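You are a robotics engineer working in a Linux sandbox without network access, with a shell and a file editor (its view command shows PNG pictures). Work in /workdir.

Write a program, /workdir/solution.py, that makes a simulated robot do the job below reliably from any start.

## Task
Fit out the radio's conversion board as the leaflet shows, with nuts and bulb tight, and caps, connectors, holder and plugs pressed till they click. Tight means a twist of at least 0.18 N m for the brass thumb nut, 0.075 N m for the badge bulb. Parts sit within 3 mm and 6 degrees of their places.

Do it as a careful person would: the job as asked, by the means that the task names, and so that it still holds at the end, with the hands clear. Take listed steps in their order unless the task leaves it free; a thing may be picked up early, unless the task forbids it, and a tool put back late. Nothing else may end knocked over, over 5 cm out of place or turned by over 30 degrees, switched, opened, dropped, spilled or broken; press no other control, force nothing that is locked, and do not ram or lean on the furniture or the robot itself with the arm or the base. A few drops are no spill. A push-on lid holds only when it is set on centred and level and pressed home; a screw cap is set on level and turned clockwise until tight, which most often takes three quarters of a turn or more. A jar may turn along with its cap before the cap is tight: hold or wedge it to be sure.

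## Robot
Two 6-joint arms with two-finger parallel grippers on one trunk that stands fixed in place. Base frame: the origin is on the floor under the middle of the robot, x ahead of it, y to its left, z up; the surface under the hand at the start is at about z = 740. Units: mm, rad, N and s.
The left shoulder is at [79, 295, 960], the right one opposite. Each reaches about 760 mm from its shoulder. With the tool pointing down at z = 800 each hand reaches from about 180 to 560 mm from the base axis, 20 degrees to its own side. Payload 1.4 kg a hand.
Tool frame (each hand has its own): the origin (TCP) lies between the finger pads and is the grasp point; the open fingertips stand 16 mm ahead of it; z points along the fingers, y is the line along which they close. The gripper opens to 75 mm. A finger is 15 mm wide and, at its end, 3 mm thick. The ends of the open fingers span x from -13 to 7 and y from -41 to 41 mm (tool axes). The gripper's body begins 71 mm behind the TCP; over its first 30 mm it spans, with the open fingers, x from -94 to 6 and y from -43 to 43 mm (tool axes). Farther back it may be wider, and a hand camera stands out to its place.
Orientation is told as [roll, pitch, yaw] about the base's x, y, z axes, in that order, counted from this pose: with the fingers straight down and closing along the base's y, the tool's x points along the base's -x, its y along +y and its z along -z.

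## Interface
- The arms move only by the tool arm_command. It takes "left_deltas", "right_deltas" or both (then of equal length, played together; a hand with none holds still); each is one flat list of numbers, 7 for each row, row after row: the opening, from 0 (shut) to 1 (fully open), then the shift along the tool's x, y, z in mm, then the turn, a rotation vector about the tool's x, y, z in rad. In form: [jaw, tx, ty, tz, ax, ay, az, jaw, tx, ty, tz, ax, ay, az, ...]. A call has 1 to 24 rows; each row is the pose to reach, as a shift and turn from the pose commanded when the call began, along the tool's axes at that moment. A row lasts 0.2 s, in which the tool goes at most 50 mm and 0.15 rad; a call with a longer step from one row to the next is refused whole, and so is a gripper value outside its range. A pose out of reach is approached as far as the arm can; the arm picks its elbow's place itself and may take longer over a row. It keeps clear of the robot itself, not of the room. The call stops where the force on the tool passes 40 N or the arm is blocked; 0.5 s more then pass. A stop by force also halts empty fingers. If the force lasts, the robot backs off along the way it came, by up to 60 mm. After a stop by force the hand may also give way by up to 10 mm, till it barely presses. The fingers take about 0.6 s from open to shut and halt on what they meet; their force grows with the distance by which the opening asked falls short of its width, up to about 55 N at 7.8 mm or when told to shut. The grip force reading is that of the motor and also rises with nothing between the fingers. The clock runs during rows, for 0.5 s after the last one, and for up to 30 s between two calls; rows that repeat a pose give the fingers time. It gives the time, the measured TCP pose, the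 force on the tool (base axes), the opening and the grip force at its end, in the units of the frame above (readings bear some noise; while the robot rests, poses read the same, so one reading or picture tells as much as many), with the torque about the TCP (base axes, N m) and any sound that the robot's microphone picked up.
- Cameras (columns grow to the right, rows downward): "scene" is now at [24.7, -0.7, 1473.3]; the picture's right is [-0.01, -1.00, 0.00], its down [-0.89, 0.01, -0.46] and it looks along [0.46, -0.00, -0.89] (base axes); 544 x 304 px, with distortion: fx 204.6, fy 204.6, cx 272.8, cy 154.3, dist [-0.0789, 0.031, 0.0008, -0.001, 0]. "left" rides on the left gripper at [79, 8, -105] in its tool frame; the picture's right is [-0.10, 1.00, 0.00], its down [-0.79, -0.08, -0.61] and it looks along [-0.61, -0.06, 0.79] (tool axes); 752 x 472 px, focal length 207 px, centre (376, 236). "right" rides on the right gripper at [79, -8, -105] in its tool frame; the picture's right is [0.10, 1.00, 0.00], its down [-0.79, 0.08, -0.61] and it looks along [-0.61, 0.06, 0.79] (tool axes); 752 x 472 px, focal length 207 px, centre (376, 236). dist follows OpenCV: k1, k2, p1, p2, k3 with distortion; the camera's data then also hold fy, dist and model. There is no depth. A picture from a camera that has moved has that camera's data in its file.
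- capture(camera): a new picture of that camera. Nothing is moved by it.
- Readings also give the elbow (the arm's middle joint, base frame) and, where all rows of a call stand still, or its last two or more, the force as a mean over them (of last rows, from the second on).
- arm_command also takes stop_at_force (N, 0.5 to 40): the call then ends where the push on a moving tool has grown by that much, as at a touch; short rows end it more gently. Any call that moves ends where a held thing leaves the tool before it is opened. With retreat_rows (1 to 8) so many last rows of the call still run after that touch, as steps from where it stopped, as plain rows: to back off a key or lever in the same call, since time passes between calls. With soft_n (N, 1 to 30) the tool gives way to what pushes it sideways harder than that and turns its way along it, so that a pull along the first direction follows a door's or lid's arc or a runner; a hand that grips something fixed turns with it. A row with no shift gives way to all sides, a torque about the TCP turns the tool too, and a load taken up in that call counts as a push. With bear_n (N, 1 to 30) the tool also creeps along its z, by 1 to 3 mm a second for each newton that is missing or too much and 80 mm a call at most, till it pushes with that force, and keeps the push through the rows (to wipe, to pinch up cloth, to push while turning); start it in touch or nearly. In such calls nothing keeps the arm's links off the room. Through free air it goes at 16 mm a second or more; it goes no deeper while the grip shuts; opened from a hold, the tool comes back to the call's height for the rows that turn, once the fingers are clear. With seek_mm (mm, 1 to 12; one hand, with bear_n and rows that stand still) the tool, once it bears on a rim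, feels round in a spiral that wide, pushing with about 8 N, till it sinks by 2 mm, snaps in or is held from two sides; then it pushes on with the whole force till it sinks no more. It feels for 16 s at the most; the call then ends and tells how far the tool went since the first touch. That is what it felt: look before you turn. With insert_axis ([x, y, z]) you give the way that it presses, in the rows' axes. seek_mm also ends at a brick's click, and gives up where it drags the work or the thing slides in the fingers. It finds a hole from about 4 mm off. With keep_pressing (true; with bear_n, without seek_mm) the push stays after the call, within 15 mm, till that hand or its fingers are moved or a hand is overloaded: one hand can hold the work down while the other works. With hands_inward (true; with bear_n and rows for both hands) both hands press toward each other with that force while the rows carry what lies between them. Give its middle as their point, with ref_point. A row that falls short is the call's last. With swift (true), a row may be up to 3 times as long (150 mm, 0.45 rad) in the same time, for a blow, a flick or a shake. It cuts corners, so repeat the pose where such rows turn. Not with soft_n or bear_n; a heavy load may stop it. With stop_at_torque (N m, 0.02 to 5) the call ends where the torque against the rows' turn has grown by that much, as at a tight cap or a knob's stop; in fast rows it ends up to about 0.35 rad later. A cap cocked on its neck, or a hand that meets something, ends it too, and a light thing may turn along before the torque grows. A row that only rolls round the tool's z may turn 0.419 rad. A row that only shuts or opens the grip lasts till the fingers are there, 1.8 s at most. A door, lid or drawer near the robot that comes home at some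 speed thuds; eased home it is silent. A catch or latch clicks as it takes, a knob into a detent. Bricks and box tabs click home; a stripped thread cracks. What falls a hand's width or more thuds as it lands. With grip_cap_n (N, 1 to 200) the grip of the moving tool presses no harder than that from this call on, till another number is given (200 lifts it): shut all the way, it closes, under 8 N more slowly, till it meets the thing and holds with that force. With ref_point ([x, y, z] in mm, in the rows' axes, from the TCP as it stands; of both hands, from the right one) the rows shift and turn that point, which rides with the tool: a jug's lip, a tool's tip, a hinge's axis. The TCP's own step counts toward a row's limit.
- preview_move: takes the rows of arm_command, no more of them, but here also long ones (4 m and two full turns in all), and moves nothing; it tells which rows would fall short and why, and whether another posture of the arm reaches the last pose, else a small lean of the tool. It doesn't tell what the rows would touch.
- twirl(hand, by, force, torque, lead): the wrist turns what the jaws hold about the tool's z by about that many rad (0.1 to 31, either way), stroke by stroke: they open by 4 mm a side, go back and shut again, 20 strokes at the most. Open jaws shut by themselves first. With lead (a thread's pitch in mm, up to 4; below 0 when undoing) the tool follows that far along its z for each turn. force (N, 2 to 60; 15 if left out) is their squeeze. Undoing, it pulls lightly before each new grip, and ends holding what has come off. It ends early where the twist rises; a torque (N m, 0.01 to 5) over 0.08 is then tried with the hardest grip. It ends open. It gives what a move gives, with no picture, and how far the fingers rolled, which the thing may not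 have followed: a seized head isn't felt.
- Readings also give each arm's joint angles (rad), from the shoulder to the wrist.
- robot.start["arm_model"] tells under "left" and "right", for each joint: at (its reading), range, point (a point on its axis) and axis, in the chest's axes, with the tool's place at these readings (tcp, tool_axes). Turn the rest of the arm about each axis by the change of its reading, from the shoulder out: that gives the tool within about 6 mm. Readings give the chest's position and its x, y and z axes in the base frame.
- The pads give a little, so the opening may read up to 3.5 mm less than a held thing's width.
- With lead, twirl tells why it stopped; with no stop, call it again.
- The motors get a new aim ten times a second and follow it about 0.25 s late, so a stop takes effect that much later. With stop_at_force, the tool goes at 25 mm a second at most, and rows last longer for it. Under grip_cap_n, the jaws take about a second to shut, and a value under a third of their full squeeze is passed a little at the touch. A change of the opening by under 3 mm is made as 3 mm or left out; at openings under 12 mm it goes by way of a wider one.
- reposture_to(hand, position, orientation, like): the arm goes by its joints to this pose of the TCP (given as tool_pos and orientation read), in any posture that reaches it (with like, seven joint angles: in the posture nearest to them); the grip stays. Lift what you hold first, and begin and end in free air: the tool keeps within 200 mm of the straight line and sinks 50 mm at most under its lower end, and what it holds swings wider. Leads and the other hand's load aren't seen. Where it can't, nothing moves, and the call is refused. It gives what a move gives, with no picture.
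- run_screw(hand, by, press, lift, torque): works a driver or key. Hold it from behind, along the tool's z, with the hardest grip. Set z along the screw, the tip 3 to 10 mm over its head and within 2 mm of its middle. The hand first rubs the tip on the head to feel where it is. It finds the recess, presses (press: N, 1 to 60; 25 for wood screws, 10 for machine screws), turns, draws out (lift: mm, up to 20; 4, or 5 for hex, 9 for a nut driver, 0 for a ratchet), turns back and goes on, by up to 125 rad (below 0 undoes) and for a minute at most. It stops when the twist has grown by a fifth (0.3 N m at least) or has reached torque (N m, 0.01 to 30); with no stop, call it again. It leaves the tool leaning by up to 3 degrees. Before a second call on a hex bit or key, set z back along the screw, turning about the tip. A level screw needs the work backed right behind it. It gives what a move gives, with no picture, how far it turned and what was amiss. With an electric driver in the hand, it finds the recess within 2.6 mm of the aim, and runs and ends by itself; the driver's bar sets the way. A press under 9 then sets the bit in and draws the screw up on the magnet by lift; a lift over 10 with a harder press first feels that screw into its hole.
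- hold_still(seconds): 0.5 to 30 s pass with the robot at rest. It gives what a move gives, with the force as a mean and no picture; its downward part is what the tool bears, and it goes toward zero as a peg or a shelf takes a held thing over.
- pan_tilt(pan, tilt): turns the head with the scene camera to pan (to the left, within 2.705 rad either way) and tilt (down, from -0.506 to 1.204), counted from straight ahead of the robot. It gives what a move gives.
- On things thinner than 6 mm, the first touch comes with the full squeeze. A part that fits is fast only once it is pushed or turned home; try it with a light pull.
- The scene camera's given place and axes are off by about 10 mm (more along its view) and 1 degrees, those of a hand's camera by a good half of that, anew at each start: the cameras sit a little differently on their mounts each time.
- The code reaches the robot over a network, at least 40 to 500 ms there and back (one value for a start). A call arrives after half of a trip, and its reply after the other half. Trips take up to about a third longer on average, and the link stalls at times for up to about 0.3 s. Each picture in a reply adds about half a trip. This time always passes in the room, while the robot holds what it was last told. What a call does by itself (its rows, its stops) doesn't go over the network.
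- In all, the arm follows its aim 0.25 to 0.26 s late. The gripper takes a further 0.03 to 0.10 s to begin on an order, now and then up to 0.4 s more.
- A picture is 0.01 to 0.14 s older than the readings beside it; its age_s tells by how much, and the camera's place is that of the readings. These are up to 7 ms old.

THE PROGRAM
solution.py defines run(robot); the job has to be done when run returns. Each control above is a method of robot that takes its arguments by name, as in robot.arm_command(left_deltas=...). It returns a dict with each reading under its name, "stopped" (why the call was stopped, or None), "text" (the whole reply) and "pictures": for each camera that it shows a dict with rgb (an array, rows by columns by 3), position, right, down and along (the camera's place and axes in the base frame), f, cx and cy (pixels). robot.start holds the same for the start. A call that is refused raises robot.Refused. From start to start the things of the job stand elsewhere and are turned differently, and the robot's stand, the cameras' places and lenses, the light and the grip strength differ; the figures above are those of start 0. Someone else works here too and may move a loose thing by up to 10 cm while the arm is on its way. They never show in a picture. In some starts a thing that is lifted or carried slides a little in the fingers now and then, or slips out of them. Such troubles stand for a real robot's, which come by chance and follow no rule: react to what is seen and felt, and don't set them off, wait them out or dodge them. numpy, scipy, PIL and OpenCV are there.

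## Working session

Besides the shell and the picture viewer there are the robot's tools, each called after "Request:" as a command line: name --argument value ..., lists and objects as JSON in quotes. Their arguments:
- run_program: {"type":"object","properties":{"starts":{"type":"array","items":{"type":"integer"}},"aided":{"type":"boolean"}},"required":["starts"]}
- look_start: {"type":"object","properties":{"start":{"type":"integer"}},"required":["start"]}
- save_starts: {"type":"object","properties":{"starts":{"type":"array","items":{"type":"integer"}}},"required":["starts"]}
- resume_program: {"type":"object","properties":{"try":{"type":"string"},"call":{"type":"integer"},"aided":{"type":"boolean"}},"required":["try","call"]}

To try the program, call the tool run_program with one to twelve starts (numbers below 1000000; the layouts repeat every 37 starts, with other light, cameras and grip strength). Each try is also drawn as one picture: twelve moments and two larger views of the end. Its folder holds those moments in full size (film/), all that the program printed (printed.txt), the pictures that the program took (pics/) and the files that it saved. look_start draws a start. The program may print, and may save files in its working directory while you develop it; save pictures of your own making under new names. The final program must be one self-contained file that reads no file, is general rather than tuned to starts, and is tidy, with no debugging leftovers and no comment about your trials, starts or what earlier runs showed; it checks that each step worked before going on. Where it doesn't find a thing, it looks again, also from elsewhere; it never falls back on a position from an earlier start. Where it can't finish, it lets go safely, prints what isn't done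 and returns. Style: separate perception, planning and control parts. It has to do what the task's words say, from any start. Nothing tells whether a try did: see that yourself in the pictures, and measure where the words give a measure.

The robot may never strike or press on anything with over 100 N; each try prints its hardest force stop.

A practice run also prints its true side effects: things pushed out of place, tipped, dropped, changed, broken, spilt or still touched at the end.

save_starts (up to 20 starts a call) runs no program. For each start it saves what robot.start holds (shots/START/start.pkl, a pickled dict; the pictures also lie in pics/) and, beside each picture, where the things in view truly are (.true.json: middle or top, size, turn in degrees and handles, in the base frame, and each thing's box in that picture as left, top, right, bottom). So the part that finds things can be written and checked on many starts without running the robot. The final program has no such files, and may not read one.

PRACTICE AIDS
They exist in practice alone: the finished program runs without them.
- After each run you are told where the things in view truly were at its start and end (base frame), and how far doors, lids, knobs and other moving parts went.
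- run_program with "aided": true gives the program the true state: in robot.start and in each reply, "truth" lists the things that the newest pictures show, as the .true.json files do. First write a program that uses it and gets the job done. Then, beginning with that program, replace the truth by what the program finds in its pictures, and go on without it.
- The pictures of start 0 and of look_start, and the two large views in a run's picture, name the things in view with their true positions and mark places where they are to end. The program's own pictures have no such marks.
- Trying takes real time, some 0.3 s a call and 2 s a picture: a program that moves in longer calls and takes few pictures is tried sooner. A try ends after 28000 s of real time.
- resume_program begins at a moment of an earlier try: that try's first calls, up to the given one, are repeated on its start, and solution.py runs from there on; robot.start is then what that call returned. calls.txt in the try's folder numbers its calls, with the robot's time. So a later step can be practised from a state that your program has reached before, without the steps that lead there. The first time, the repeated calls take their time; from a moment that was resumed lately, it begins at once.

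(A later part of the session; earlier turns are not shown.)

```bash
cd /workdir && cat src/h_skills.py src/i_job.py
```

```text
# ======================================================================================
# Control: handling parts
# ======================================================================================

class Fitter:
    """Looks, picks, lays, sets in, presses and screws with either hand."""
    PECKS = 8

    def __init__(self, robot):
        self.robot, self.scene = robot, Scene(robot.start)
        self.planner = Planner(self.scene)
        self.hands = {arm: Hand(robot, self.scene, arm) for arm in self.scene.arms.values()}
        self.finger_views = dict.fromkeys(self.hands, 0)

    # ---- travelling and looking

    def park(self, hand):
        if not hand.parked:
            hand.jaw = 1.0
            hand.follow(self.planner.path(hand.arm, hand.parking, hand.balls))
            hand.parked = True

    def travel(self, hand, target):
        for other in self.hands.values():
            if other is not hand:
                self.park(other)
        hand.follow(self.planner.path(hand.arm, target, hand.balls))

    def come_over(self, hand, target):
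        """Goes to target(), a pose on the board, after a look from above the board's fittings."""
        for _ in range(3):
            meant = target()
            self.travel(hand, self.planner.raised(hand.arm, meant, hand.balls, TABLE + STUD_TOP + 10))
            view = hand.look()
            seen = self.scene.track_board(view)
            if hand.held:
                self.scene.track_held(view, hand.held)
            if seen is False:
                raise Trouble("the board is not where it was")
            if norm(target()[:3, 3] - meant[:3, 3]) < 8:
                return hand.glide(target(), 0.4)
        raise Trouble("the board does not keep still")

    def observe(self, point, distance, arm=None, sight=-UP):
        arm, tool = self.planner.viewpoint(point, distance, arm, sight)
        hand = self.hands[arm]
        hand.jaw = 1.0
        self.travel(hand, tool)
        view = hand.look()
        if self.finger_views[arm] < 4:
            self.finger_views[arm] += bool(self.scene.track_fingers(view))
        return view

    def views_of(self, thing):
        """Pictures of a thing: first from where a hand is, then from two sides."""
        hand = min(self.hands.values(), key=lambda h: norm(h.arm.pose[:3, 3] - thing.middle))
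        yield hand.look()
        for side in (1, -1):
            yield self.observe(thing.middle, 110 + 1.5 * thing.kind.radius, sight=unit(np.array([0.3, 0.5 * side, -1])))

    def find_board(self):
        for hand in self.hands.values():
            if self.scene.board.known:
                self.park(hand)
            else:
                hand.follow([hand.arm.reach(hand.parking)[0]])
                hand.parked = True
        for pan, tilt in ((0, 1.0), (0.15, 0.85), (-0.15, 1.15)):
            self.robot.pan_tilt(pan=pan, tilt=tilt)
            if self.scene.overview(self.robot.capture(camera="scene")["pictures"]["scene"]):
                return
        raise Trouble("the board is not to be seen")

    def regain_board(self):
        """Looks for the board from above after it was missed, in the end with the head camera."""
        for side in (1, -1):
            sight = unit(np.array([0.35, 0.5 * side, -1]))
            if self.scene.track_board(self.observe(self.scene.board.middle, 290, sight=sight)):
                return
        self.find_board()

    def _outlooks(self, arm):
        return self.scene.board.pose[:3, 3] + np.array(
            [(-130, 100, 0), (-90, 280, 0), (80, 280, 0), (-60, 400, 0)]) * (1, arm.side, 1)

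    def explore(self):
        """Looks over the board and the whole mat with both hands."""
        scene = self.scene
        for arm in self.hands:
            for attempt in range(5):
                sight = unit(np.array([0.35, 0.5 * arm.side * (-1) ** attempt, -1]))
                if scene.track_board(self.observe(scene.board.middle, 270, arm, sight)) and attempt:
                    break
            for point in self._outlooks(arm):
                scene.survey(self.observe(point, 270, arm))

    def search(self, kind, near):
        """Looks from `near` outward till a loose thing of the kind is found."""
        around = near * (1, 1, 0) + TABLE * UP + np.array([(0, 0, 0), (-70, 0, 0), (40, 70, 0), (40, -70, 0)])
        farther = np.vstack([*map(self._outlooks, self.hands), self.scene.board.pose[:3, 3]])
        for point in [*around, *sorted(farther, key=lambda p: norm(p - near))]:
            with suppress(Trouble):
                self.scene.survey(self.observe(point, 180 if norm(point - near) < 100 else 250))
            if self.scene.loose(kind):
                return
        raise Trouble(f"no {kind.name} is to be found")

    def inspect(self, thing):
        """Takes a close look from above, to be sure which way round a small part lies."""
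        for distance in (100, 85):
            if thing.known and thing.grain > 0.62:
                self.scene.survey(self.observe(thing.middle, distance), 1.0)
        if not thing.known:
            raise Trouble(f"the {thing.kind.name} is not where it was")

    # ---- taking and leaving

    def pick(self, thing, leg):
        scene, hand, kind = self.scene, self.hands[leg.arm], thing.kind

        def grasp():
            return aligned(kind, squared(thing), leg.start) @ leg.grasp

        hand.jaw = min((leg.width + PICK_PLAY) / FULL_GAP, 1.0)
        self.travel(hand, shifted(grasp(), 30 * UP))
        view = hand.look()
        scene.track_around(view, thing)
        if not (scene.track(view, thing, 0.5, 0.6, 12) or scene.track(view, thing, 3)):
            thing.known = False
            scene.survey(view)
            raise Trouble(f"the {kind.name} is not where it was")
        if not self.planner.can_take(hand.arm, grasp(), leg.width + PICK_PLAY, thing):
            raise Trouble(f"the {kind.name} cannot be taken as planned")
        hand.glide(shifted(grasp(), 16 * UP))
        hand.glide(shifted(grasp(), 0.5 * UP), 0.25)
        view = hand.look()
        scene.track_around(view, thing)
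        scene.track(view, thing, 0.2)
        hand.settle(grasp(), tolerance=1.4)
        if hand.bears:
            raise Trouble(f"the fingers do not get down round the {kind.name}")
        hand.close(kind.squeeze)
        leg.start = aligned(kind, squared(thing), leg.start)
        scene.mat |= scene.footprint(thing, 10)
        thing.hand_to(hand.arm)
        hand.held, hand.leg = thing, leg
        self._centre_in_fingers(hand)
        hand.rise(25)
        if not hand.grips(leg.width, leg.askew):
            raise Trouble(f"the {kind.name} is not held right")
        if leg.askew:
            thing.loosen([3, 3, 1, 3 * DEG, 3 * DEG, 15 * DEG])
        scene.track_held(hand.look(), thing)
        return hand

    @staticmethod
    def _centre_in_fingers(hand):
        thing, tool = hand.held, hand.arm.pose
        thing.loosen([0.4, 3, 0.4, 5 * DEG, 1 * DEG, 5 * DEG], tool[:3, :3])
        thing.constrain(tool @ inv(hand.leg.grasp), [99, 0.1, 99, 0.4 * DEG, 99, 0.4 * DEG], tool[:3, :3], hand.arm)

    @staticmethod
    def let_go(hand, host=None):
        hand.held.hand_to(host)
        hand.held = None
        hand.open(hand.arm.gap + RELEASE_PLAY + 1.5)
        hand.withdraw()

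    def lay(self, hand, where):
        """Sets the held part down at a pose on the mat, and sees how it comes to rest."""
        scene, thing = self.scene, hand.held

        def tool(height):
            level = where @ hand.leg.grasp
            part = level @ thing.local
            M = shifted(level, apply(where, thing.kind.middle) - apply(part, thing.kind.middle))
            under = min(apply(M @ thing.local, thing.kind.corners)[:, 2].min(), lowest(M, gripper_balls(hand.arm.gap)))
            return shifted(M, (height + scene.floor_under(M[:3, 3]) - under) * UP)

        self.travel(hand, tool(20))
        view = hand.look()
        scene.track_board(view)
        scene.track_held(view, thing)
        hand.glide(tool(4), 0.25)
        hand.glide(tool(0.3), 0.1)
        self.let_go(hand)
        thing.put(settled(thing.kind, thing.pose, scene.floor_under(thing.middle)),
                  [3, 3, 0.2, 0.6 * DEG, 0.6 * DEG, 6 * DEG])
        view = hand.look()
        if not scene.track(view, thing):
            thing.known = False
            scene.survey(view)

    def recover(self):
        """Gets both hands empty and clear, whatever went wrong."""
        for hand in self.hands.values():
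            if hand.held and hand.arm.gap > 4:
                with suppress(Trouble):
                    hand.rise(hand.held.kind.entry + 8, 0.2)
                    self.lay(hand, hand.leg.start)
            if hand.held:
                hand.held.forget()
                hand.held = None
            if not hand.parked:
                with suppress(Trouble):
                    hand.open(max(hand.arm.gap + RELEASE_PLAY, 20))
                    hand.glide(self.planner.raised(hand.arm, hand.arm.pose, hand.balls, TABLE + 50), 0.3)
        if self.scene.board_missed:
            with suppress(Trouble):
                self.regain_board()

    # ---- fitting

    def set_in(self, hand, place):
        """Lowers the held part into its place and lets go; tells whether it clicked. Where it
        lands on the rim, it is lifted and tried again where the opening most likely is."""
        thing, kind = hand.held, place.kind

        def goal():
            return aligned(kind, place.pose, hand.leg.end) @ hand.leg.lean

        def tool(height, aside=(0, 0)):
            return shifted(goal(), (*aside, height)) @ inv(thing.local)

        def offset():
            return thing.pose[:3, 3] - goal()[:3, 3]

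        self.come_over(hand, lambda: tool(kind.entry + 12))
        self._sight(hand, place)
        search = RimSearch(kind.capture, thing.doubt(place.host, thing.pose[:3, 3])[:2, :2])
        for _ in range(self.PECKS):
            if not self.planner.can_take(hand.arm, tool(kind.stop), hand.leg.width, thing):
                raise Trouble(f"the {kind.name} cannot be set in as it is held")
            hand.glide(tool(kind.entry + 3, search.aim), 0.15)
            self._sight(hand, place)
            hand.settle(tool(kind.entry + 3, search.aim), thing.local[:3, 3])
            clicks, tried = hand.clicks, offset()[:2]
            free_way = kind.entry - kind.stop
            hand.glide(tool(kind.entry - min(free_way + 2.5, 8), search.aim), 0.12, 0)
            if free_way < 3 or offset()[2] < kind.entry - min(5, 0.4 * kind.entry):
                if free_way > 7:
                    hand.glide(tool(kind.stop - 1.5, search.aim), 0.15, 0)
                if kind.clicks and hand.clicks == clicks:
                    hand.press(thing.local[:3, 3], tool(-1, search.aim))
                if hand.clicks == clicks:
                    self._sight(hand, place)
                inside = min(kind.entry - 2, 5) if kind.clicks else kind.stop + 0.3 * free_way + 1
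                if hand.clicks > clicks or offset()[2] < inside:
                    place.part = thing
                    self.let_go(hand, place.host)
                    return hand.clicks > clicks
            search.missed(tried)
            hand.glide(tool(kind.entry + 7, search.aim), 0.2, 0)
        raise Trouble(f"the {kind.name} does not go in")

    def _sight(self, hand, place):
        """Sees where the held part and its place are."""
        scene, view = self.scene, hand.look()
        seen = scene.track_board(view)
        for thing in scene.things:
            if thing.parent is scene.board and (thing.kind is AMP or thing is place.host):
                seen = scene.track(view, thing, 0.15, 0.45, 16) or scene.track(view, thing, 1) or seen
        if seen is False:
            raise Trouble("the board is not where it was")
        if not hand.grips(hand.leg.width):
            raise Trouble(f"the {place.kind.name} has slipped")
        scene.track_held(view, hand.held)

    def press_home(self, place, force):
        """Presses a part that stands in its place with the shut fingertips; True on a click."""
        thing = place.part
        arm, poke, point = self.planner.poke(thing, place.pose)
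        hand = self.hands[arm]

        def tool(height):
            return shifted(place.pose @ poke, (thing.pose[2, 3] - place.pose[2, 3] + height) * UP)

        self.travel(hand, tool(30))
        hand.close(20)
        self.come_over(hand, lambda: tool(12))
        self.scene.track(hand.look(), thing)
        hand.settle(tool(4), point)
        clicks = hand.clicks
        hand.glide(tool(-2), 0.1, 0)
        clicked = hand.clicks > clicks or hand.press(point, shifted(place.pose @ poke, -UP), force)
        hand.rise(25)
        return clicked

    def screw(self, place, turns):
        """Turns a part clockwise, stroke by stroke; True if it is tight within so many turns."""
        scene, thing, thread = self.scene, place.part, place.kind.thread
        arm, stroke, width = self.planner.stroke(thing, place.pose)
        hand, sweep = self.hands[arm], (len(stroke) - 1) * STROKE_STEP / (2 * np.pi)

        def tools(height=0.0):
            return shifted(place.pose @ stroke, (place.height + height) * UP)

        hand.jaw = (width + STROKE_PLAY) / FULL_GAP
        self.come_over(hand, lambda: tools(20)[0])
        goal, stops = place.turns + turns, 0
        for n in count():
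            if n % 4 == 0:
                scene.track_board(hand.look())
                hand.glide(tools(3 if n else 8)[0], 0.2)
                hand.settle(tools()[0], tolerance=1.4)
            hand.close(thread.squeeze)
            if not hand.grips(width):
                raise Trouble(f"the {thing.kind.name} is not between the fingers")
            stopped = hand.trace(tools(-0.7)[1:], 0.4 if stops else 1.0, stop_at_torque=thread.torque)
            reached = int(norm(tools()[:, :3, :3] - arm.pose[:3, :3], axis=(1, 2)).argmin())
            place.turns += sweep * reached / (len(stroke) - 1)
            stops = stops + 1 if stopped else 0
            hand.open(width + STROKE_PLAY)
            tight = stops >= 2 and reached <= 2 or stops >= 4
            if tight or place.turns >= goal and not stops:
                hand.rise(25)
                return tight
            hand.trace(tools()[reached::-1], 1.1)


# ======================================================================================
# The job
# ======================================================================================

@dataclass(eq=False)
class Place:
    """Where the leaflet wants a part: on the board, or on the part in another place."""
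    kind: Kind
    on: object
    at: tuple
    part: Thing = None
    turns: float = 0.0      # how far the part has been screwed in
    fast: bool = False      # clicked home or screwed tight

    @property
    def host(self):
        return self.on.part if isinstance(self.on, Place) else self.on

    @property
    def pose(self):
        return self.host.pose @ pose(p=self.at)

    @property
    def height(self):
        """How far over its seat the part should stand by now."""
        thread = self.kind.thread
        return max(self.kind.stop - self.turns * thread.pitch, 0) if thread else 0.0

    @property
    def done(self):
        return self.part is not None and (self.fast or not (self.kind.clicks or self.kind.thread))


def leaflet_steps(board):
    amp, holder = Place(AMP, board, (*AMP_AT, BOARD_TOP + 14)), Place(HOLDER, board, (*SEAT_AT, 16))
    posts = [AMP_AT + xy for xy in AMP_HOLES]
    return [*[Place(SPACER, board, (*xy, BOARD_TOP)) for xy in posts], amp,
            *[Place(CAP, board, (*xy, BOARD_TOP + 14 + PCB)) for xy in posts],
            *[Place(TERMINAL, amp, (*xy, PCB)) for xy in SOCKETS_AT],
            Place(SUPPLY, board, (*TRAY_AT, BOARD_TOP)), Place(BAR, board, (*TRAY_AT, BOARD_TOP + 32)),
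            *[Place(NUT, board, (*xy, BOARD_TOP + 44)) for xy in STUDS_AT],
            Place(PLUG, amp, (*JACK_AT, 4)),
            *[Place(LEVER, board, (*xy, BOARD_TOP)) for xy in CLIPS_AT],
            holder, Place(BULB, holder, (0, 0, 27))]


class Job:
    """Works through the leaflet."""
    TRIES = 8

    def __init__(self, robot):
        self.fitter = Fitter(robot)
        self.scene, self.planner = self.fitter.scene, self.fitter.planner
        self.places = leaflet_steps(self.scene.board)

    def attempt(self, action, *args):
        """Does a step; after trouble, gets the hands clear and tries it another way."""
        for n in range(self.TRIES):
            self.planner.doubt = 0.15 * n
            try:
                return action(*args)
            except Trouble:
                self.fitter.recover()
                if n == self.TRIES - 1:
                    raise

    def choose(self, place):
        """A loose part for the place; it is looked for if none is known."""
        kind, scene = place.kind, self.scene
        if not scene.loose(kind):
            lost = [t.middle for t in scene.parts if t.kind is kind and not t.known]
            self.fitter.search(kind, scene.cord_end if kind is PLUG else [*lost, place.pose[:3, 3]][0])
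        return min(scene.loose(kind),
                   key=lambda t: norm(t.middle - place.pose[:3, 3]) / 1000 + 2 * self.planner.blur(()))

    def plan(self, find_leg, thing, *goal):
        """A leg for the thing; if there seems to be none, its surroundings get a closer look."""
        try:
            return find_leg(thing, *goal)
        except Trouble:
            self.scene.survey(self.fitter.observe(thing.middle, 100 + thing.kind.radius))
            raise

    def gather(self):
        """Fetches forward the far parts behind the board, before its fittings bar the way."""
        board = self.scene.board.pose[:3, 3]
        for thing in [t for t in self.scene.parts if t.loose and t.kind not in (SPACER, AMP, SUPPLY, STAND)]:
            far = min(norm((thing.middle - shoulder(side))[:2]) for side in (1, -1)) > 560
            if thing.loose and far and thing.middle[0] > board[0] + 60 and abs(thing.middle[1] - board[1]) < 170:
                leg = self.plan(self.planner.haul, thing)
                self.fitter.lay(self.fitter.pick(thing, leg), leg.end)

    def fetch(self, place):
        """Gives a hand that holds a part as the place needs it."""
        thing = self.choose(place)
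        for _ in range(6):
            if thing.kind in (CAP, TERMINAL):
                self.fitter.inspect(thing)
            leg = self.plan(self.planner.next_leg, thing, place.pose)
            hand = self.fitter.pick(thing, leg)
            if leg.lean is not None:
                return hand
            self.fitter.lay(hand, leg.end)
            if not thing.loose:
                thing = self.choose(place)
        raise Trouble(f"the {place.kind.name} cannot be turned the right way")

    def confirm(self, place):
        """Checks by sight that the part stands in its place."""
        thing, kind, scene = place.part, place.kind, self.scene
        for view in self.fitter.views_of(thing):
            scene.track_board(view)
            seat = shifted(aligned(kind, place.pose, thing.pose), place.height * UP)
            thing.put(seat, [1, 1, 2, DEG, DEG, DEG], place.host)
            seen = scene.track(view, thing, share=0.4)
            if seen and abs(thing.middle - apply(seat, kind.middle)).max() < 2.8 or place.fast:
                return
        place.part, place.turns = None, 0.0
        thing.forget()
        raise Trouble(f"the {kind.name} is not in its place")

    def fit(self, place):
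        if place.part is None:
            place.fast = self.fitter.set_in(self.fetch(place), place)
        self.confirm(place)
        if place.kind.clicks and not place.fast:
            place.fast = any(self.fitter.press_home(place, force) for force in (28, 36))
        if place.kind.clicks and not place.fast:
            self.confirm(place)
            place.fast = place.part.pose[2, 3] < place.pose[2, 3] + 0.9
            if not place.fast:
                place.part.hand_to(None)
                place.part = None
                raise Trouble(f"the {place.kind.name} does not click")

    def run_down(self, place):
        """Screws a nut down to just over the bar, which would tip if it were clamped at one end."""
        self.fitter.screw(place, (place.height - 1.3) / place.kind.thread.pitch)

    def tighten(self, place):
        place.fast = self.fitter.screw(place, place.height / place.kind.thread.pitch + 3)
        if not place.fast:
            raise Trouble(f"the {place.kind.name} does not get tight")

    def steps(self):
        nuts = [p for p in self.places if p.kind is NUT]
        for place in self.places:
            yield self.fit, place
            if place is nuts[0]:
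                yield self.run_down, place
            elif place.kind.thread:
                yield self.tighten, place
            if place is nuts[1]:
                yield from ((self.tighten, nut) for nut in nuts)

    def run(self):
        try:
            self.attempt(self.fitter.find_board)
            self.attempt(self.fitter.explore)
            with suppress(Trouble):
                self.attempt(self.gather)
            for action, place in self.steps():
                self.attempt(action, place)
        except Trouble as trouble:
            print(f"Stopped: {trouble}.")
        for hand in self.fitter.hands.values():
            with suppress(Trouble):
                self.fitter.park(hand)
        left = [place.kind.name for place in self.places if not place.done]
        print(f"Not done: {', '.join(left)}." if left else "The board is fitted out.")


def run(robot):
    Job(robot).run()
```

```bash
cd /workdir && cut -c1-210 runs/027_start74/log.txt | head -120; cat src/g_control.py
```

```text
TRY 30 0.15
  STROKE right 19 yaw 102 tilt 31
175 324s r travel<come_over<screw 8 [522.3 -16.2 854.4] F [5.1 2.2 0. ] M [-0.03  0.02 -0.07] gap 32.5 0.1 stops so far: 1, the hardest at 43 N
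176 capture {'camera': 'right'} come_over<screw<<module>
      fit board 754 0.60 8 [ 1.3 -1.1  2.6  0.1 -0.3 -0.1]
177 326s r glide<come_over<screw 1 [519.6 -16.4 852.2] F [6.2 2.8 0.4] M [-0.01  0.04 -0.02] gap 32.5 0.1 stops so far: 1, the hardest at 43 N
178 capture {'camera': 'right'} screw<<module><_run_code
      fit board 735 0.61 5 [-0.4  0.   1.1  0.  -0.2  0.1]
179 328s r glide<screw<<module> 3 [521.3 -15.3 844.5] F [6.8 2.7 0.1] M [-0.05  0.03  0.04] gap 32.5 0.1 stops so far: 1, the hardest at 43 N
180 330s r settle<screw<<module> 4 [519.1 -16.4 832.8] F [ 7.9  2.9 -0.5] M [-0.08  0.   -0.01] gap 32.5 0.1 stops so far: 1, the hardest at 43 N
181 332s r settle<screw<<module> 4 [520.3 -13.7 837. ] F [1.8 0.3 1. ] M [ 0.01  0.04 -0.03] gap 32.5 0.0 stops so far: 1, the hardest at 43 N
182 333s r settle<screw<<module> 4 [519.5 -14.3 835. ] F [-6.3 -2.4 -0.4] M [-0.03  0.   -0.06] gap 32.5 0.1 stops so far: 1, the hardest at 43 N
183 335s r close<screw<<module> 2 [519.7 -13.3 835.7] F [2.56 0.7  1.66] M [-0.06  0.03 -0.02] gap 20.6 27.9 stops so far: 1, the hardest at 43 N
184 342s r screw<<module><_run_code 21 [520.3  -6.9 835.8] F [-5.3 -5.8  0.1] M [-0.1   0.04  0.04] gap 20.6 27.2 stops so far: 1, the hardest at 43 N
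185 343s r open<screw<<module> 1 [520.6  -5.9 836.2] F [-6.22 -5.76 -0.13] M [0.06 0.   0.05] gap 32.8 0.1 stops so far: 1, the hardest at 43 N
186 347s r screw<<module><_run_code 19 [522.3 -15.9 834.4] F [-4.7 -1.8 -0.5] M [ 0.01 -0.05 -0.03] gap 32.8 0.0 stops so far: 1, the hardest at 43 N
187 349s r close<screw<<module> 2 [519.8 -17.2 831.4] F [-3.93 -0.86 -0.11] M [-0.03 -0.06 -0.01] gap 20.5 26.4 stops so far: 1, the hardest at 43 N
188 355s r screw<<module><_run_code 21 [516.9  -6.7 831.7] F [-6.  -5.3  0.8] M [ 0.03 -0.03  0.03] gap 20.5 25.5 stops so far: 1, the hardest at 43 N
189 356s r open<screw<<module> 1 [518.7  -5.5 833.8] F [-5.69 -5.38 -0.91] M [0.03 0.06 0.  ] gap 32.5 0.0 stops so far: 1, the hardest at 43 N
190 361s r screw<<module><_run_code 19 [521.4 -15.3 832.9] F [-8.3 -2.7  0.1] M [ 0.   -0.02 -0.04] gap 32.5 0.0 stops so far: 1, the hardest at 43 N
191 363s r close<screw<<module> 2 [519.  -16.2 830.2] F [-3.19 -1.06 -0.11] M [ 0.09 -0.04  0.02] gap 20.8 26.8 stops so far: 1, the hardest at 43 N
192 369s r screw<<module><_run_code 21 [516.9 -10.1 829.9] F [-3.7 -5.3  0.3] M [-0.03  0.01  0.07] gap 20.6 27.1 stops so far: 1, the hardest at 43 N
193 370s r open<screw<<module> 1 [519.9  -6.7 833. ] F [-5.99 -5.57 -0.72] M [-0.09  0.    0.02] gap 32.8 0.1 stops so far: 1, the hardest at 43 N
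194 375s r screw<<module><_run_code 19 [520.9 -15.5 832.6] F [-8.8 -2.7 -0.8] M [-0.01 -0.02 -0.04] gap 32.8 0.2 stops so far: 1, the hardest at 43 N
195 377s r close<screw<<module> 2 [519.  -16.  829.8] F [-1.04  0.07 -0.26] M [0.06 0.01 0.01] gap 20.9 26.3 stops so far: 1, the hardest at 43 N
196 382s r screw<<module><_run_code 21 [517.4 -10.5 829.7] F [-4.1 -5.8 -0.1] M [-0.03  0.07  0.07] gap 20.6 27.2 stops so far: 1, the hardest at 43 N
197 383s r open<screw<<module> 1 [520.1  -7.4 832.9] F [-5.55 -5.35 -0.8 ] M [-0.05 -0.02  0.05] gap 32.8 0.1 stops so far: 1, the hardest at 43 N
198 388s r screw<<module><_run_code 19 [519.2 -14.6 831.2] F [-9.2 -2.4 -0.8] M [ 0.03 -0.01 -0.03] gap 32.8 0.5 stops so far: 1, the hardest at 43 N
199 capture {'camera': 'right'} screw<<module><_run_code
      fit board 698 0.90 42 [-1.3 -0.5  0.7  0.   0.5 -1.4]
      fit board 713 0.88 4 [-1.5 -0.4  0.7  0.1  0.2 -1.6]
200 390s r glide<screw<<module> 4 [516.7 -16.9 831.9] F [ 7.8  3.  -0.3] M [0.02 0.03 0.06] gap 32.8 0.1 stops so far: 1, the hardest at 43 N
201 392s r close<screw<<module> 2 [516.1 -17.1 834.4] F [4.21 1.63 1.44] M [-0.07 -0.06  0.03] gap 20.9 27.4 stops so far: 1, the hardest at 43 N
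202 397s r screw<<module><_run_code 21 [516.7  -9.3 834. ] F [-5.  -5.3 -0.1] M [0.01 0.   0.05] gap 20.8 27.0 stops so far: 1, the hardest at 43 N
203 398s r open<screw<<module> 1 [517.8  -7.4 833.7] F [-6.29 -6.01  0.19] M [ 0.04 -0.01  0.02] gap 32.8 0.0 stops so far: 1, the hardest at 43 N
204 403s r screw<<module><_run_code 19 [517.2 -16.8 833.6] F [-7.6 -3.3  0.5] M [ 0.   -0.03 -0.06] gap 32.8 0.0 stops so far: 1, the hardest at 43 N
205 405s r close<screw<<module> 2 [516.3 -16.8 832.2] F [-4.35 -1.65  0.48] M [ 0.05 -0.01  0.01] gap 21.0 27.2 stops so far: 1, the hardest at 43 N
206 412s r screw<<module><_run_code 21 [516.1  -8.9 832.2] F [-5.4 -6.   0.2] M [0.06 0.03 0.13] gap 20.8 25.9 stops so far: 1, the hardest at 43 N
207 413s r open<screw<<module> 1 [515.9  -7.8 832.1] F [-5.17 -5.23  0.01] M [-0.06  0.02  0.07] gap 32.8 0.0 stops so far: 1, the hardest at 43 N
208 417s r screw<<module><_run_code 19 [518.  -16.7 831.8] F [-8.1 -3.7 -1. ] M [ 0.01 -0.02 -0.02] gap 32.8 0.0 stops so far: 1, the hardest at 43 N
209 419s r close<screw<<module> 2 [515.8 -17.9 829.5] F [-2.59 -0.63 -0.13] M [ 0.01 -0.04 -0.03] gap 21.0 26.9 stops so far: 1, the hardest at 43 N
210 427s r screw<<module><_run_code 21 [516.4  -7.4 830.7] F [-6.1 -6.4 -0.4] M [ 0.03 -0.01  0.14] gap 20.6 26.9 stops so far: 1, the hardest at 43 N
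211 428s r open<screw<<module> 1 [515.8  -8.6 828.3] F [ 2.61  1.84 -0.34] M [-0.07  0.08  0.04] gap 32.6 0.1 stops so far: 1, the hardest at 43 N
212 433s r screw<<module><_run_code 19 [518.3 -16.8 830.9] F [-7.9 -2.8 -1.4] M [ 0.   -0.04 -0.02] gap 32.6 0.0 stops so far: 1, the hardest at 43 N
213 435s r close<screw<<module> 2 [516.  -17.3 830.4] F [-2.26 -0.86  1.35] M [ 0.01 -0.06  0.  ] gap 21.1 26.4 stops so far: 1, the hardest at 43 N
214 441s r screw<<module><_run_code 21 [516.2  -8.7 831.5] F [-6.6 -7.5 -1.3] M [ 0.04 -0.03  0.13] gap 20.9 26.7 stops so far: 1, the hardest at 43 N
215 442s r open<screw<<module> 1 [516.7  -8.8 830.2] F [ 1.8   0.91 -0.09] M [-0.04  0.03  0.05] gap 31.9 0.0 stops so far: 1, the hardest at 43 N
216 447s r screw<<module><_run_code 19 [517.9 -17.9 831.1] F [-9.8 -3.6 -1.2] M [-0.06 -0.01 -0.05] gap 31.9 0.1 stops so far: 1, the hardest at 43 N
217 capture {'camera': 'right'} screw<<module><_run_code
      fit board 669 0.90 2 [-1.1  0.5  0.5  0.   0.2 -0.1]
218 449s r glide<screw<<module> 2 [517.2 -17.9 832.8] F [-6.8 -2.2  0.4] M [-0.01 -0.06 -0.04] gap 31.9 0.0 stops so far: 1, the hardest at 43 N
219 451s r settle<screw<<module> 4 [515.  -16.  829.6] F [2.8 0.8 0. ] M [-0.04  0.02 -0.02] gap 31.9 0.0 stops so far: 1, the hardest at 43 N
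220 452s r close<screw<<module> 2 [514.8 -15.8 829.7] F [1.52 0.28 1.3 ] M [-0.07  0.03  0.  ] gap 20.5 26.7 stops so far: 1, the hardest at 43 N
221 459s r screw<<module><_run_code 21 [516.2  -9.2 830.8] F [-6.7 -8.  -0.1] M [ 0.07 -0.02  0.19] gap 20.4 26.2 stops so far: 1, the hardest at 43 N
222 460s r open<screw<<module> 1 [516.9  -7.4 831.1] F [-2.53 -2.68 -0.11] M [-0.02 -0.04  0.03] gap 32.4 0.1 stops so far: 1, the hardest at 43 N
223 465s r screw<<module><_run_code 19 [515.6 -15.6 829.8] F [-8.4 -3.4 -0.3] M [-0.05 -0.01 -0.02] gap 32.4 0.0 stops so far: 1, the hardest at 43 N
224 467s r close<screw<<module> 2 [514.2 -16.4 827.6] F [-0.13  0.32 -0.15] M [-0.1   0.01 -0.01] gap 21.0 28.4 stops so far: 1, the hardest at 43 N
225 473s r screw<<module><_run_code 21 [513.5 -10.  829. ] F [-8.3 -7.5  1. ] M [-0.01 -0.05  0.19] gap 20.9 27.0 stops so far: 1, the hardest at 43 N
226 474s r open<screw<<module> 1 [514.2  -8.  827.3] F [ 3.03  1.74 -0.33] M [-0.06  0.02  0.03] gap 31.9 0.1 stops so far: 1, the hardest at 43 N
227 479s r screw<<module><_run_code 19 [514.9 -15.6 830.4] F [-8.9 -3.4  0.1] M [-0.02 -0.04 -0.06] gap 31.9 0.0 stops so far: 1, the hardest at 43 N
228 481s r close<screw<<module> 2 [513.6 -16.2 829.7] F [-2.27 -0.71  1.23] M [ 0.01 -0.05 -0.02] gap 20.6 27.1 stops so far: 1, the hardest at 43 N
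229 488s r screw<<module><_run_code 21 [513.4 -13.1 829.9] F [6.5 3.9 3.1] M [-0.13  0.15  0.15] gap 20.4 26.0 stops so far: 1, the hardest at 43 N
230 489s r open<screw<<module> 1 [515.5  -9.3 830.1] F [1.78 0.65 0.79] M [-0.08  0.01  0.  ] gap 32.4 0.1 stops so far: 1, the hardest at 43 N
231 494s r screw<<module><_run_code 19 [515.1 -15.1 830.7] F [2.6 2.3 0.1] M [-0.01  0.03 -0.04] gap 32.4 0.0 stops so far: 1, the hardest at 43 N
232 495s r close<screw<<module> 2 [513.2 -15.6 827.7] F [-4.09 -1.24  0.27] M [ 0.07 -0.05  0.02] gap 21.2 27.2 stops so far: 1, the hardest at 43 N
233 502s r screw<<module><_run_code 21 [513.8 -13.2 828.9] F [-2.8 -6.1 -0.5] M [-0.06  0.01  0.14] gap 21.1 27.2 stops so far: 1, the hardest at 43 N
234 504s r open<screw<<module> 1 [515.9  -9.3 830.6] F [-5.55 -6.   -0.3 ] M [-0.01 -0.03  0.03] gap 32.2 0.6 stops so far: 1, the hardest at 43 N
235 505s r glide<rise<screw 3 [515.2 -10.7 853. ] F [ 7.7  6.2 -0.8] M [0.03 0.05 0.02] gap 32.2 0.0 stops so far: 1, the hardest at 43 N
   SCREWED False 4.5
TRY 30 0.25
  STROKE right 19 yaw 100 tilt 26
236 509s r travel<come_over<screw 12 [478.3 -36.5 906.7] F [3.7 2.4 0.4] M [-0.02 -0.01 -0.05] gap 32.2 0.1 stops so far: 1, the hardest at 43 N
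237 512s r travel<come_over<screw 12 [515.2 -14.5 854.3] F [-5.7 -1.7  1.4] M [-0.01  0.03 -0.02] gap 32.2 0.4 stops so far: 1, the hardest at 43 N
238 capture {'camera': 'right'} come_over<screw<<module>
      fit board 763 0.88 41 [-3.6 -0.4  0.1 -0.   0.5 -1.2]
      fit board 765 0.89 5 [-3.8 -0.3  0.1  0.   0.2 -1.4]
239 514s r glide<come_over<screw 3 [510.1 -18.4 845.9] F [7.7 4.4 0.4] M [-0.03  0.03  0.01] gap 32.2 0.0 stops so far: 1, the hardest at 43 N
240 capture {'camera': 'right'} screw<<module><_run_code
      fit board 731 0.88 4 [ 0.5 -0.8  1.3  0.  -0.  -0.2]
241 516s r glide<screw<<module> 3 [510.  -18.5 836.7] F [ 0.1  0.6 -0.9] M [ 0.01  0.02 -0.01] gap 32.2 0.1 stops so far: 1, the hardest at 43 N
242 518s r settle<screw<<module> 3 [510.4 -17.7 830.2] F [-1.3 -0.1  0.4] M [-0.01  0.01  0.01] gap 32.2 0.0 stops so far: 1, the hardest at 43 N
243 520s r close<screw<<module> 2 [510.7 -16.9 831.6] F [1.56 0.86 1.52] M [-0.02 -0.02  0.02] gap 20.5 27.3 stops so far: 1, the hardest at 43 N
244 526s r screw<<module><_run_code 21 [512.2 -13.2 831.5] F [-6.6 -7.5  0. ] M [-0.02 -0.05  0.11] gap 20.4 26.9 stops so far: 1, the hardest at 43 N
245 527s r open<screw<<module> 1 [512.4 -12.2 831.5] F [-5.46 -4.64 -0.5 ] M [-0.06  0.03  0.02] gap 32.4 0.0 stops so far: 1, the hardest at 43 N
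246 529s r glide<rise<screw 3 [513.7 -13.5 856.8] F [-3.4 -3.1 -0.6] M [-0.01  0.   -0.01] gap 32.4 0.1 stops so far: 1, the hardest at 43 N
   SCREWED False 4.88
TRY 40 0.35
  STROKE right 19 yaw 99 tilt 31
247 532s r travel<come_over<screw 12 [483.3 -32.8 907.2] F [-7.4 -3.7 -1.2] M [-0.04 -0.06 -0.07] gap 32.4 0.1 stops so far: 1, the hardest at 43 N
248 535s r travel<come_over<screw 12 [511.5 -20.5 847.5] F [-5.6 -2.7 -0.1] M [-0.06 -0.06 -0.07] gap 32.4 0.0 stops so far: 1, the hardest at 43 N
249 capture {'camera': 'right'} come_over<screw<<module>
      fit board 737 0.90 1 [ 0.  -0.9  0.6  0.   0.1 -0.2]
250 537s r glide<come_over<screw 1 [510.2 -21.1 848. ] F [ 5.8  2.6 -0.6] M [-0.05  0.   -0.06] gap 32.4 0.1 stops so far: 1, the hardest at 43 N
251 capture {'camera': 'right'} screw<<module><_run_code
      fit board 726 0.91 2 [-0.2 -0.2  0.9  0.  -0.  -0. ]
252 539s r glide<screw<<module> 3 [510.7 -19.2 841.1] F [ 0.7 -0.1  1.1] M [-0.06  0.03 -0.04] gap 32.4 0.1 stops so far: 1, the hardest at 43 N
253 541s r settle<screw<<module> 4 [509.4 -17.3 831.2] F [-4.4 -1.9  1.6] M [-0.05  0.05 -0.06] gap 32.4 0.0 stops so far: 1, the hardest at 43 N
254 543s r close<screw<<module> 2 [509.3 -16.8 831.4] F [2.07 0.27 2.55] M [-0.05  0.04  0.03] gap 21.2 33.3 stops so far: 1, the hardest at 43 N
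255 549s r screw<<module><_run_code 21 [510.9 -12.5 831.6] F [-4.9 -6.2  1.9] M [-0.04  0.04  0.12] gap 21.1 32.8 stops so far: 1, the hardest at 43 N
256 550s r open<screw<<module> 1 [511.7 -11.2 831. ] F [-6.11 -5.92  0.79] M [-0.06  0.04  0.01] gap 32.2 0.1 stops so far: 1, the hardest at 43 N
257 551s r glide<rise<screw 3 [512.8 -11.6 852.2] F [-3.9 -3.6 -2.1] M [ 0.06 -0.01  0.04] gap 32.2 0.0 stops so far: 1, the hardest at 43 N
   SCREWED False 5.25
258 capture {'camera': 'right'} views_of<confirm<<module>
      fit board 463 0.82 16 [-2.4  0.  -0.7  0.  -0.2  0.1]
      fit bulb 112 0.79 2 [-0.5 -1.  -0.6  0.1 -0.7 -0. ]
   RESTS [-0.57 -0.65 -0.55 -0.13 -0.47 -0.  ]
# ======================================================================================
# Control: one hand
# ======================================================================================

class Hand:
    """Drives one arm so that its true tool, not its command, goes where it is sent."""
    STIFFNESS = np.array([370, 370, 370, 16, 16, 16]) * 1e3     # of the joints, N mm / rad
    ROW_SHIFT, ROW_TURN, ROWS = 42.0, 0.125, 22

    def __init__(self, robot, scene, arm):
        self.robot, self.scene, self.arm = robot, scene, arm
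        self.aim, self.jaw, self.parked = self.told, 1.0, False
        self.held, self.leg = None, None
        self.force, self.moment, self.clicks = np.zeros(3), np.zeros(3), 0

    @property
    def told(self):
        return chain(self.arm.side, self.arm.q)[0]

    @property
    def balls(self):
        own = gripper_balls(max(self.arm.gap, self.jaw * FULL_GAP))
        if self.held is None:
            return own
        points = apply(self.held.local, self.held.kind.hull)
        return np.vstack([own, np.c_[points, np.zeros(len(points))]])

    @property
    def parking(self):
        return pose(tool_axes(0.7 * self.arm.side, 0), (270, 480 * self.arm.side, 1000))

    @property
    def bears(self):
        """Whether the tool rests on something."""
        return self.force[2] > 7

    def grips(self, width, askew=False):
        return self.jaw == 0 and (5 if askew else width - 4.5) < self.arm.gap < width + (13 if askew else 1.5)

    def _listen(self, reply):
        self.clicks += bool(re.search(r"heard:.*(snap|click)", reply["text"]))
        return reply

    def look(self):
        name = self.arm.name
        return self.scene.view_from(self.arm, self._listen(self.robot.capture(camera=name))["pictures"][name])

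    def _send(self, aims, **options):
        """One call, a row for each aim. Tells whether a torque that was waited for ended it."""
        arm, rows = self.arm, []
        for aim in aims:
            rows += [self.jaw, *untwist(inv(self.aim) @ aim)]
        try:
            reply = self._listen(self.robot.arm_command(**{arm.name + "_deltas": list(map(float, rows))}, **options))
        except self.robot.Refused as refusal:
            raise Trouble(f"move refused: {refusal}")
        arm.moved_to(arm.told_pose(reply))
        arm.gap, self.parked = reply[arm.name + "_finger_gap"], False
        self.force = np.array(reply.get(arm.name + "_mean force", reply[arm.name + "_force"]))
        self.moment = np.array(reply[arm.name + "_moment"])
        self.aim = self.told if reply["stopped"] else aims[-1]
        if reply["stopped"] and "torque grew" not in reply["stopped"]:
            raise Trouble(f"move stopped: {reply['stopped']}")
        return bool(reply["stopped"])

    def follow(self, readings, pace=1.0, trust=0.6, **options):
        """Runs through joint readings, easing in and out. The share `trust` of what the
        tool then falls short is made up for in all later moves."""
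        readings = np.array([solve_joints(self.arm.side, self.aim)[0], *readings])
        tools = np.array([chain(self.arm.side, q)[0] for q in readings])
        steps = np.array([untwist(D) for D in inv(tools[:-1]) @ tools[1:]])
        rows = np.maximum(norm(steps[:, :3], axis=1) / self.ROW_SHIFT, norm(steps[:, 3:], axis=1) / self.ROW_TURN)
        along = np.r_[0, np.cumsum(np.maximum(rows, abs(np.diff(readings, axis=0)).max(1) / 0.2) + 1e-6)] / pace
        speeds = np.ones(int(along[-1] + 2.3) if along[-1] > 0.3 else 1)
        speeds[[0, -1]] = 0.5, 0.2
        at = np.cumsum(speeds) / speeds.sum() * along[-1]
        route = np.array([np.interp(at, along, joint) for joint in readings.T]).T
        for part in np.array_split(route, (len(route) - 1) // self.ROWS + 1):
            if self._send([chain(self.arm.side, q)[0] for q in part], **options):
                return True
        self.aim = self.aim @ twist(trust * (not self.bears) * untwist(inv(self.aim) @ self.told))
        return False

    def trace(self, tools, pace, trust=0.0, **options):
        return self.follow([self.arm.joints_for(M) for M in tools], pace, trust, **options)

    def glide(self, target, pace=0.5, trust=0.6):
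        """Takes the tool straight to the target."""
        self.trace(line(self.arm.pose, target), pace, trust)

    def rise(self, height, pace=0.4):
        """Lifts the tool, as straight as the arm's reach allows."""
        self.glide(self.arm.within_reach(shifted(self.arm.pose, height * UP)), pace)

    def withdraw(self):
        """Draws the open fingers back from a part, and up."""
        M = self.arm.pose
        self.glide(self.arm.within_reach(shifted(M, 16 * UP - 16 * M[:3, 2])), 0.4)

    def settle(self, target, point=(0, 0, 0), tolerance=1.1):
        """Comes down on the target, and hops till a point of the tool frame is within the
        tolerance. Always arriving from above keeps the joints' friction the same.
        Where it rests on something, it aims a little higher."""
        for _ in range(4):
            if self.bears:
                target = shifted(target, 1.5 * UP)
            elif norm((apply(target, point) - apply(self.arm.pose, point)) * (1, 1, 0.7)) < tolerance:
                break
            self.trace([shifted(target, 5 * UP), target], 0.12, 0.6)

    def press(self, point, home, limit=28.0):
        """Pushes down at a point of the tool frame, harder and harder, till a click is heard;
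        then it rests at the pose `home`. The push is shared out among the soft joints."""
        q, clicks = solve_joints(self.arm.side, self.aim)[0], self.clicks
        tool, points, axes = chain(self.arm.side, q)
        give = (np.cross(apply(tool, point) - points, -UP) * axes).sum(1) / self.STIFFNESS
        for push in np.arange(6, 2.2 * limit, 5):
            self._send([chain(self.arm.side, q + f * give)[0] for f in (push - 2.5, push, push, push)])
            if self.clicks > clicks or self.force[2] > limit:
                break
        self.follow([self.arm.joints_for(home) if self.clicks > clicks else q], 0.4, 0)
        return self.clicks > clicks

    def open(self, gap):
        self.jaw = min(gap / FULL_GAP, 1.0)
        self._send([self.aim], grip_cap_n=200)

    def close(self, force):
        self.jaw = 0.0
        self._send([self.aim] * 2, grip_cap_n=force)
```

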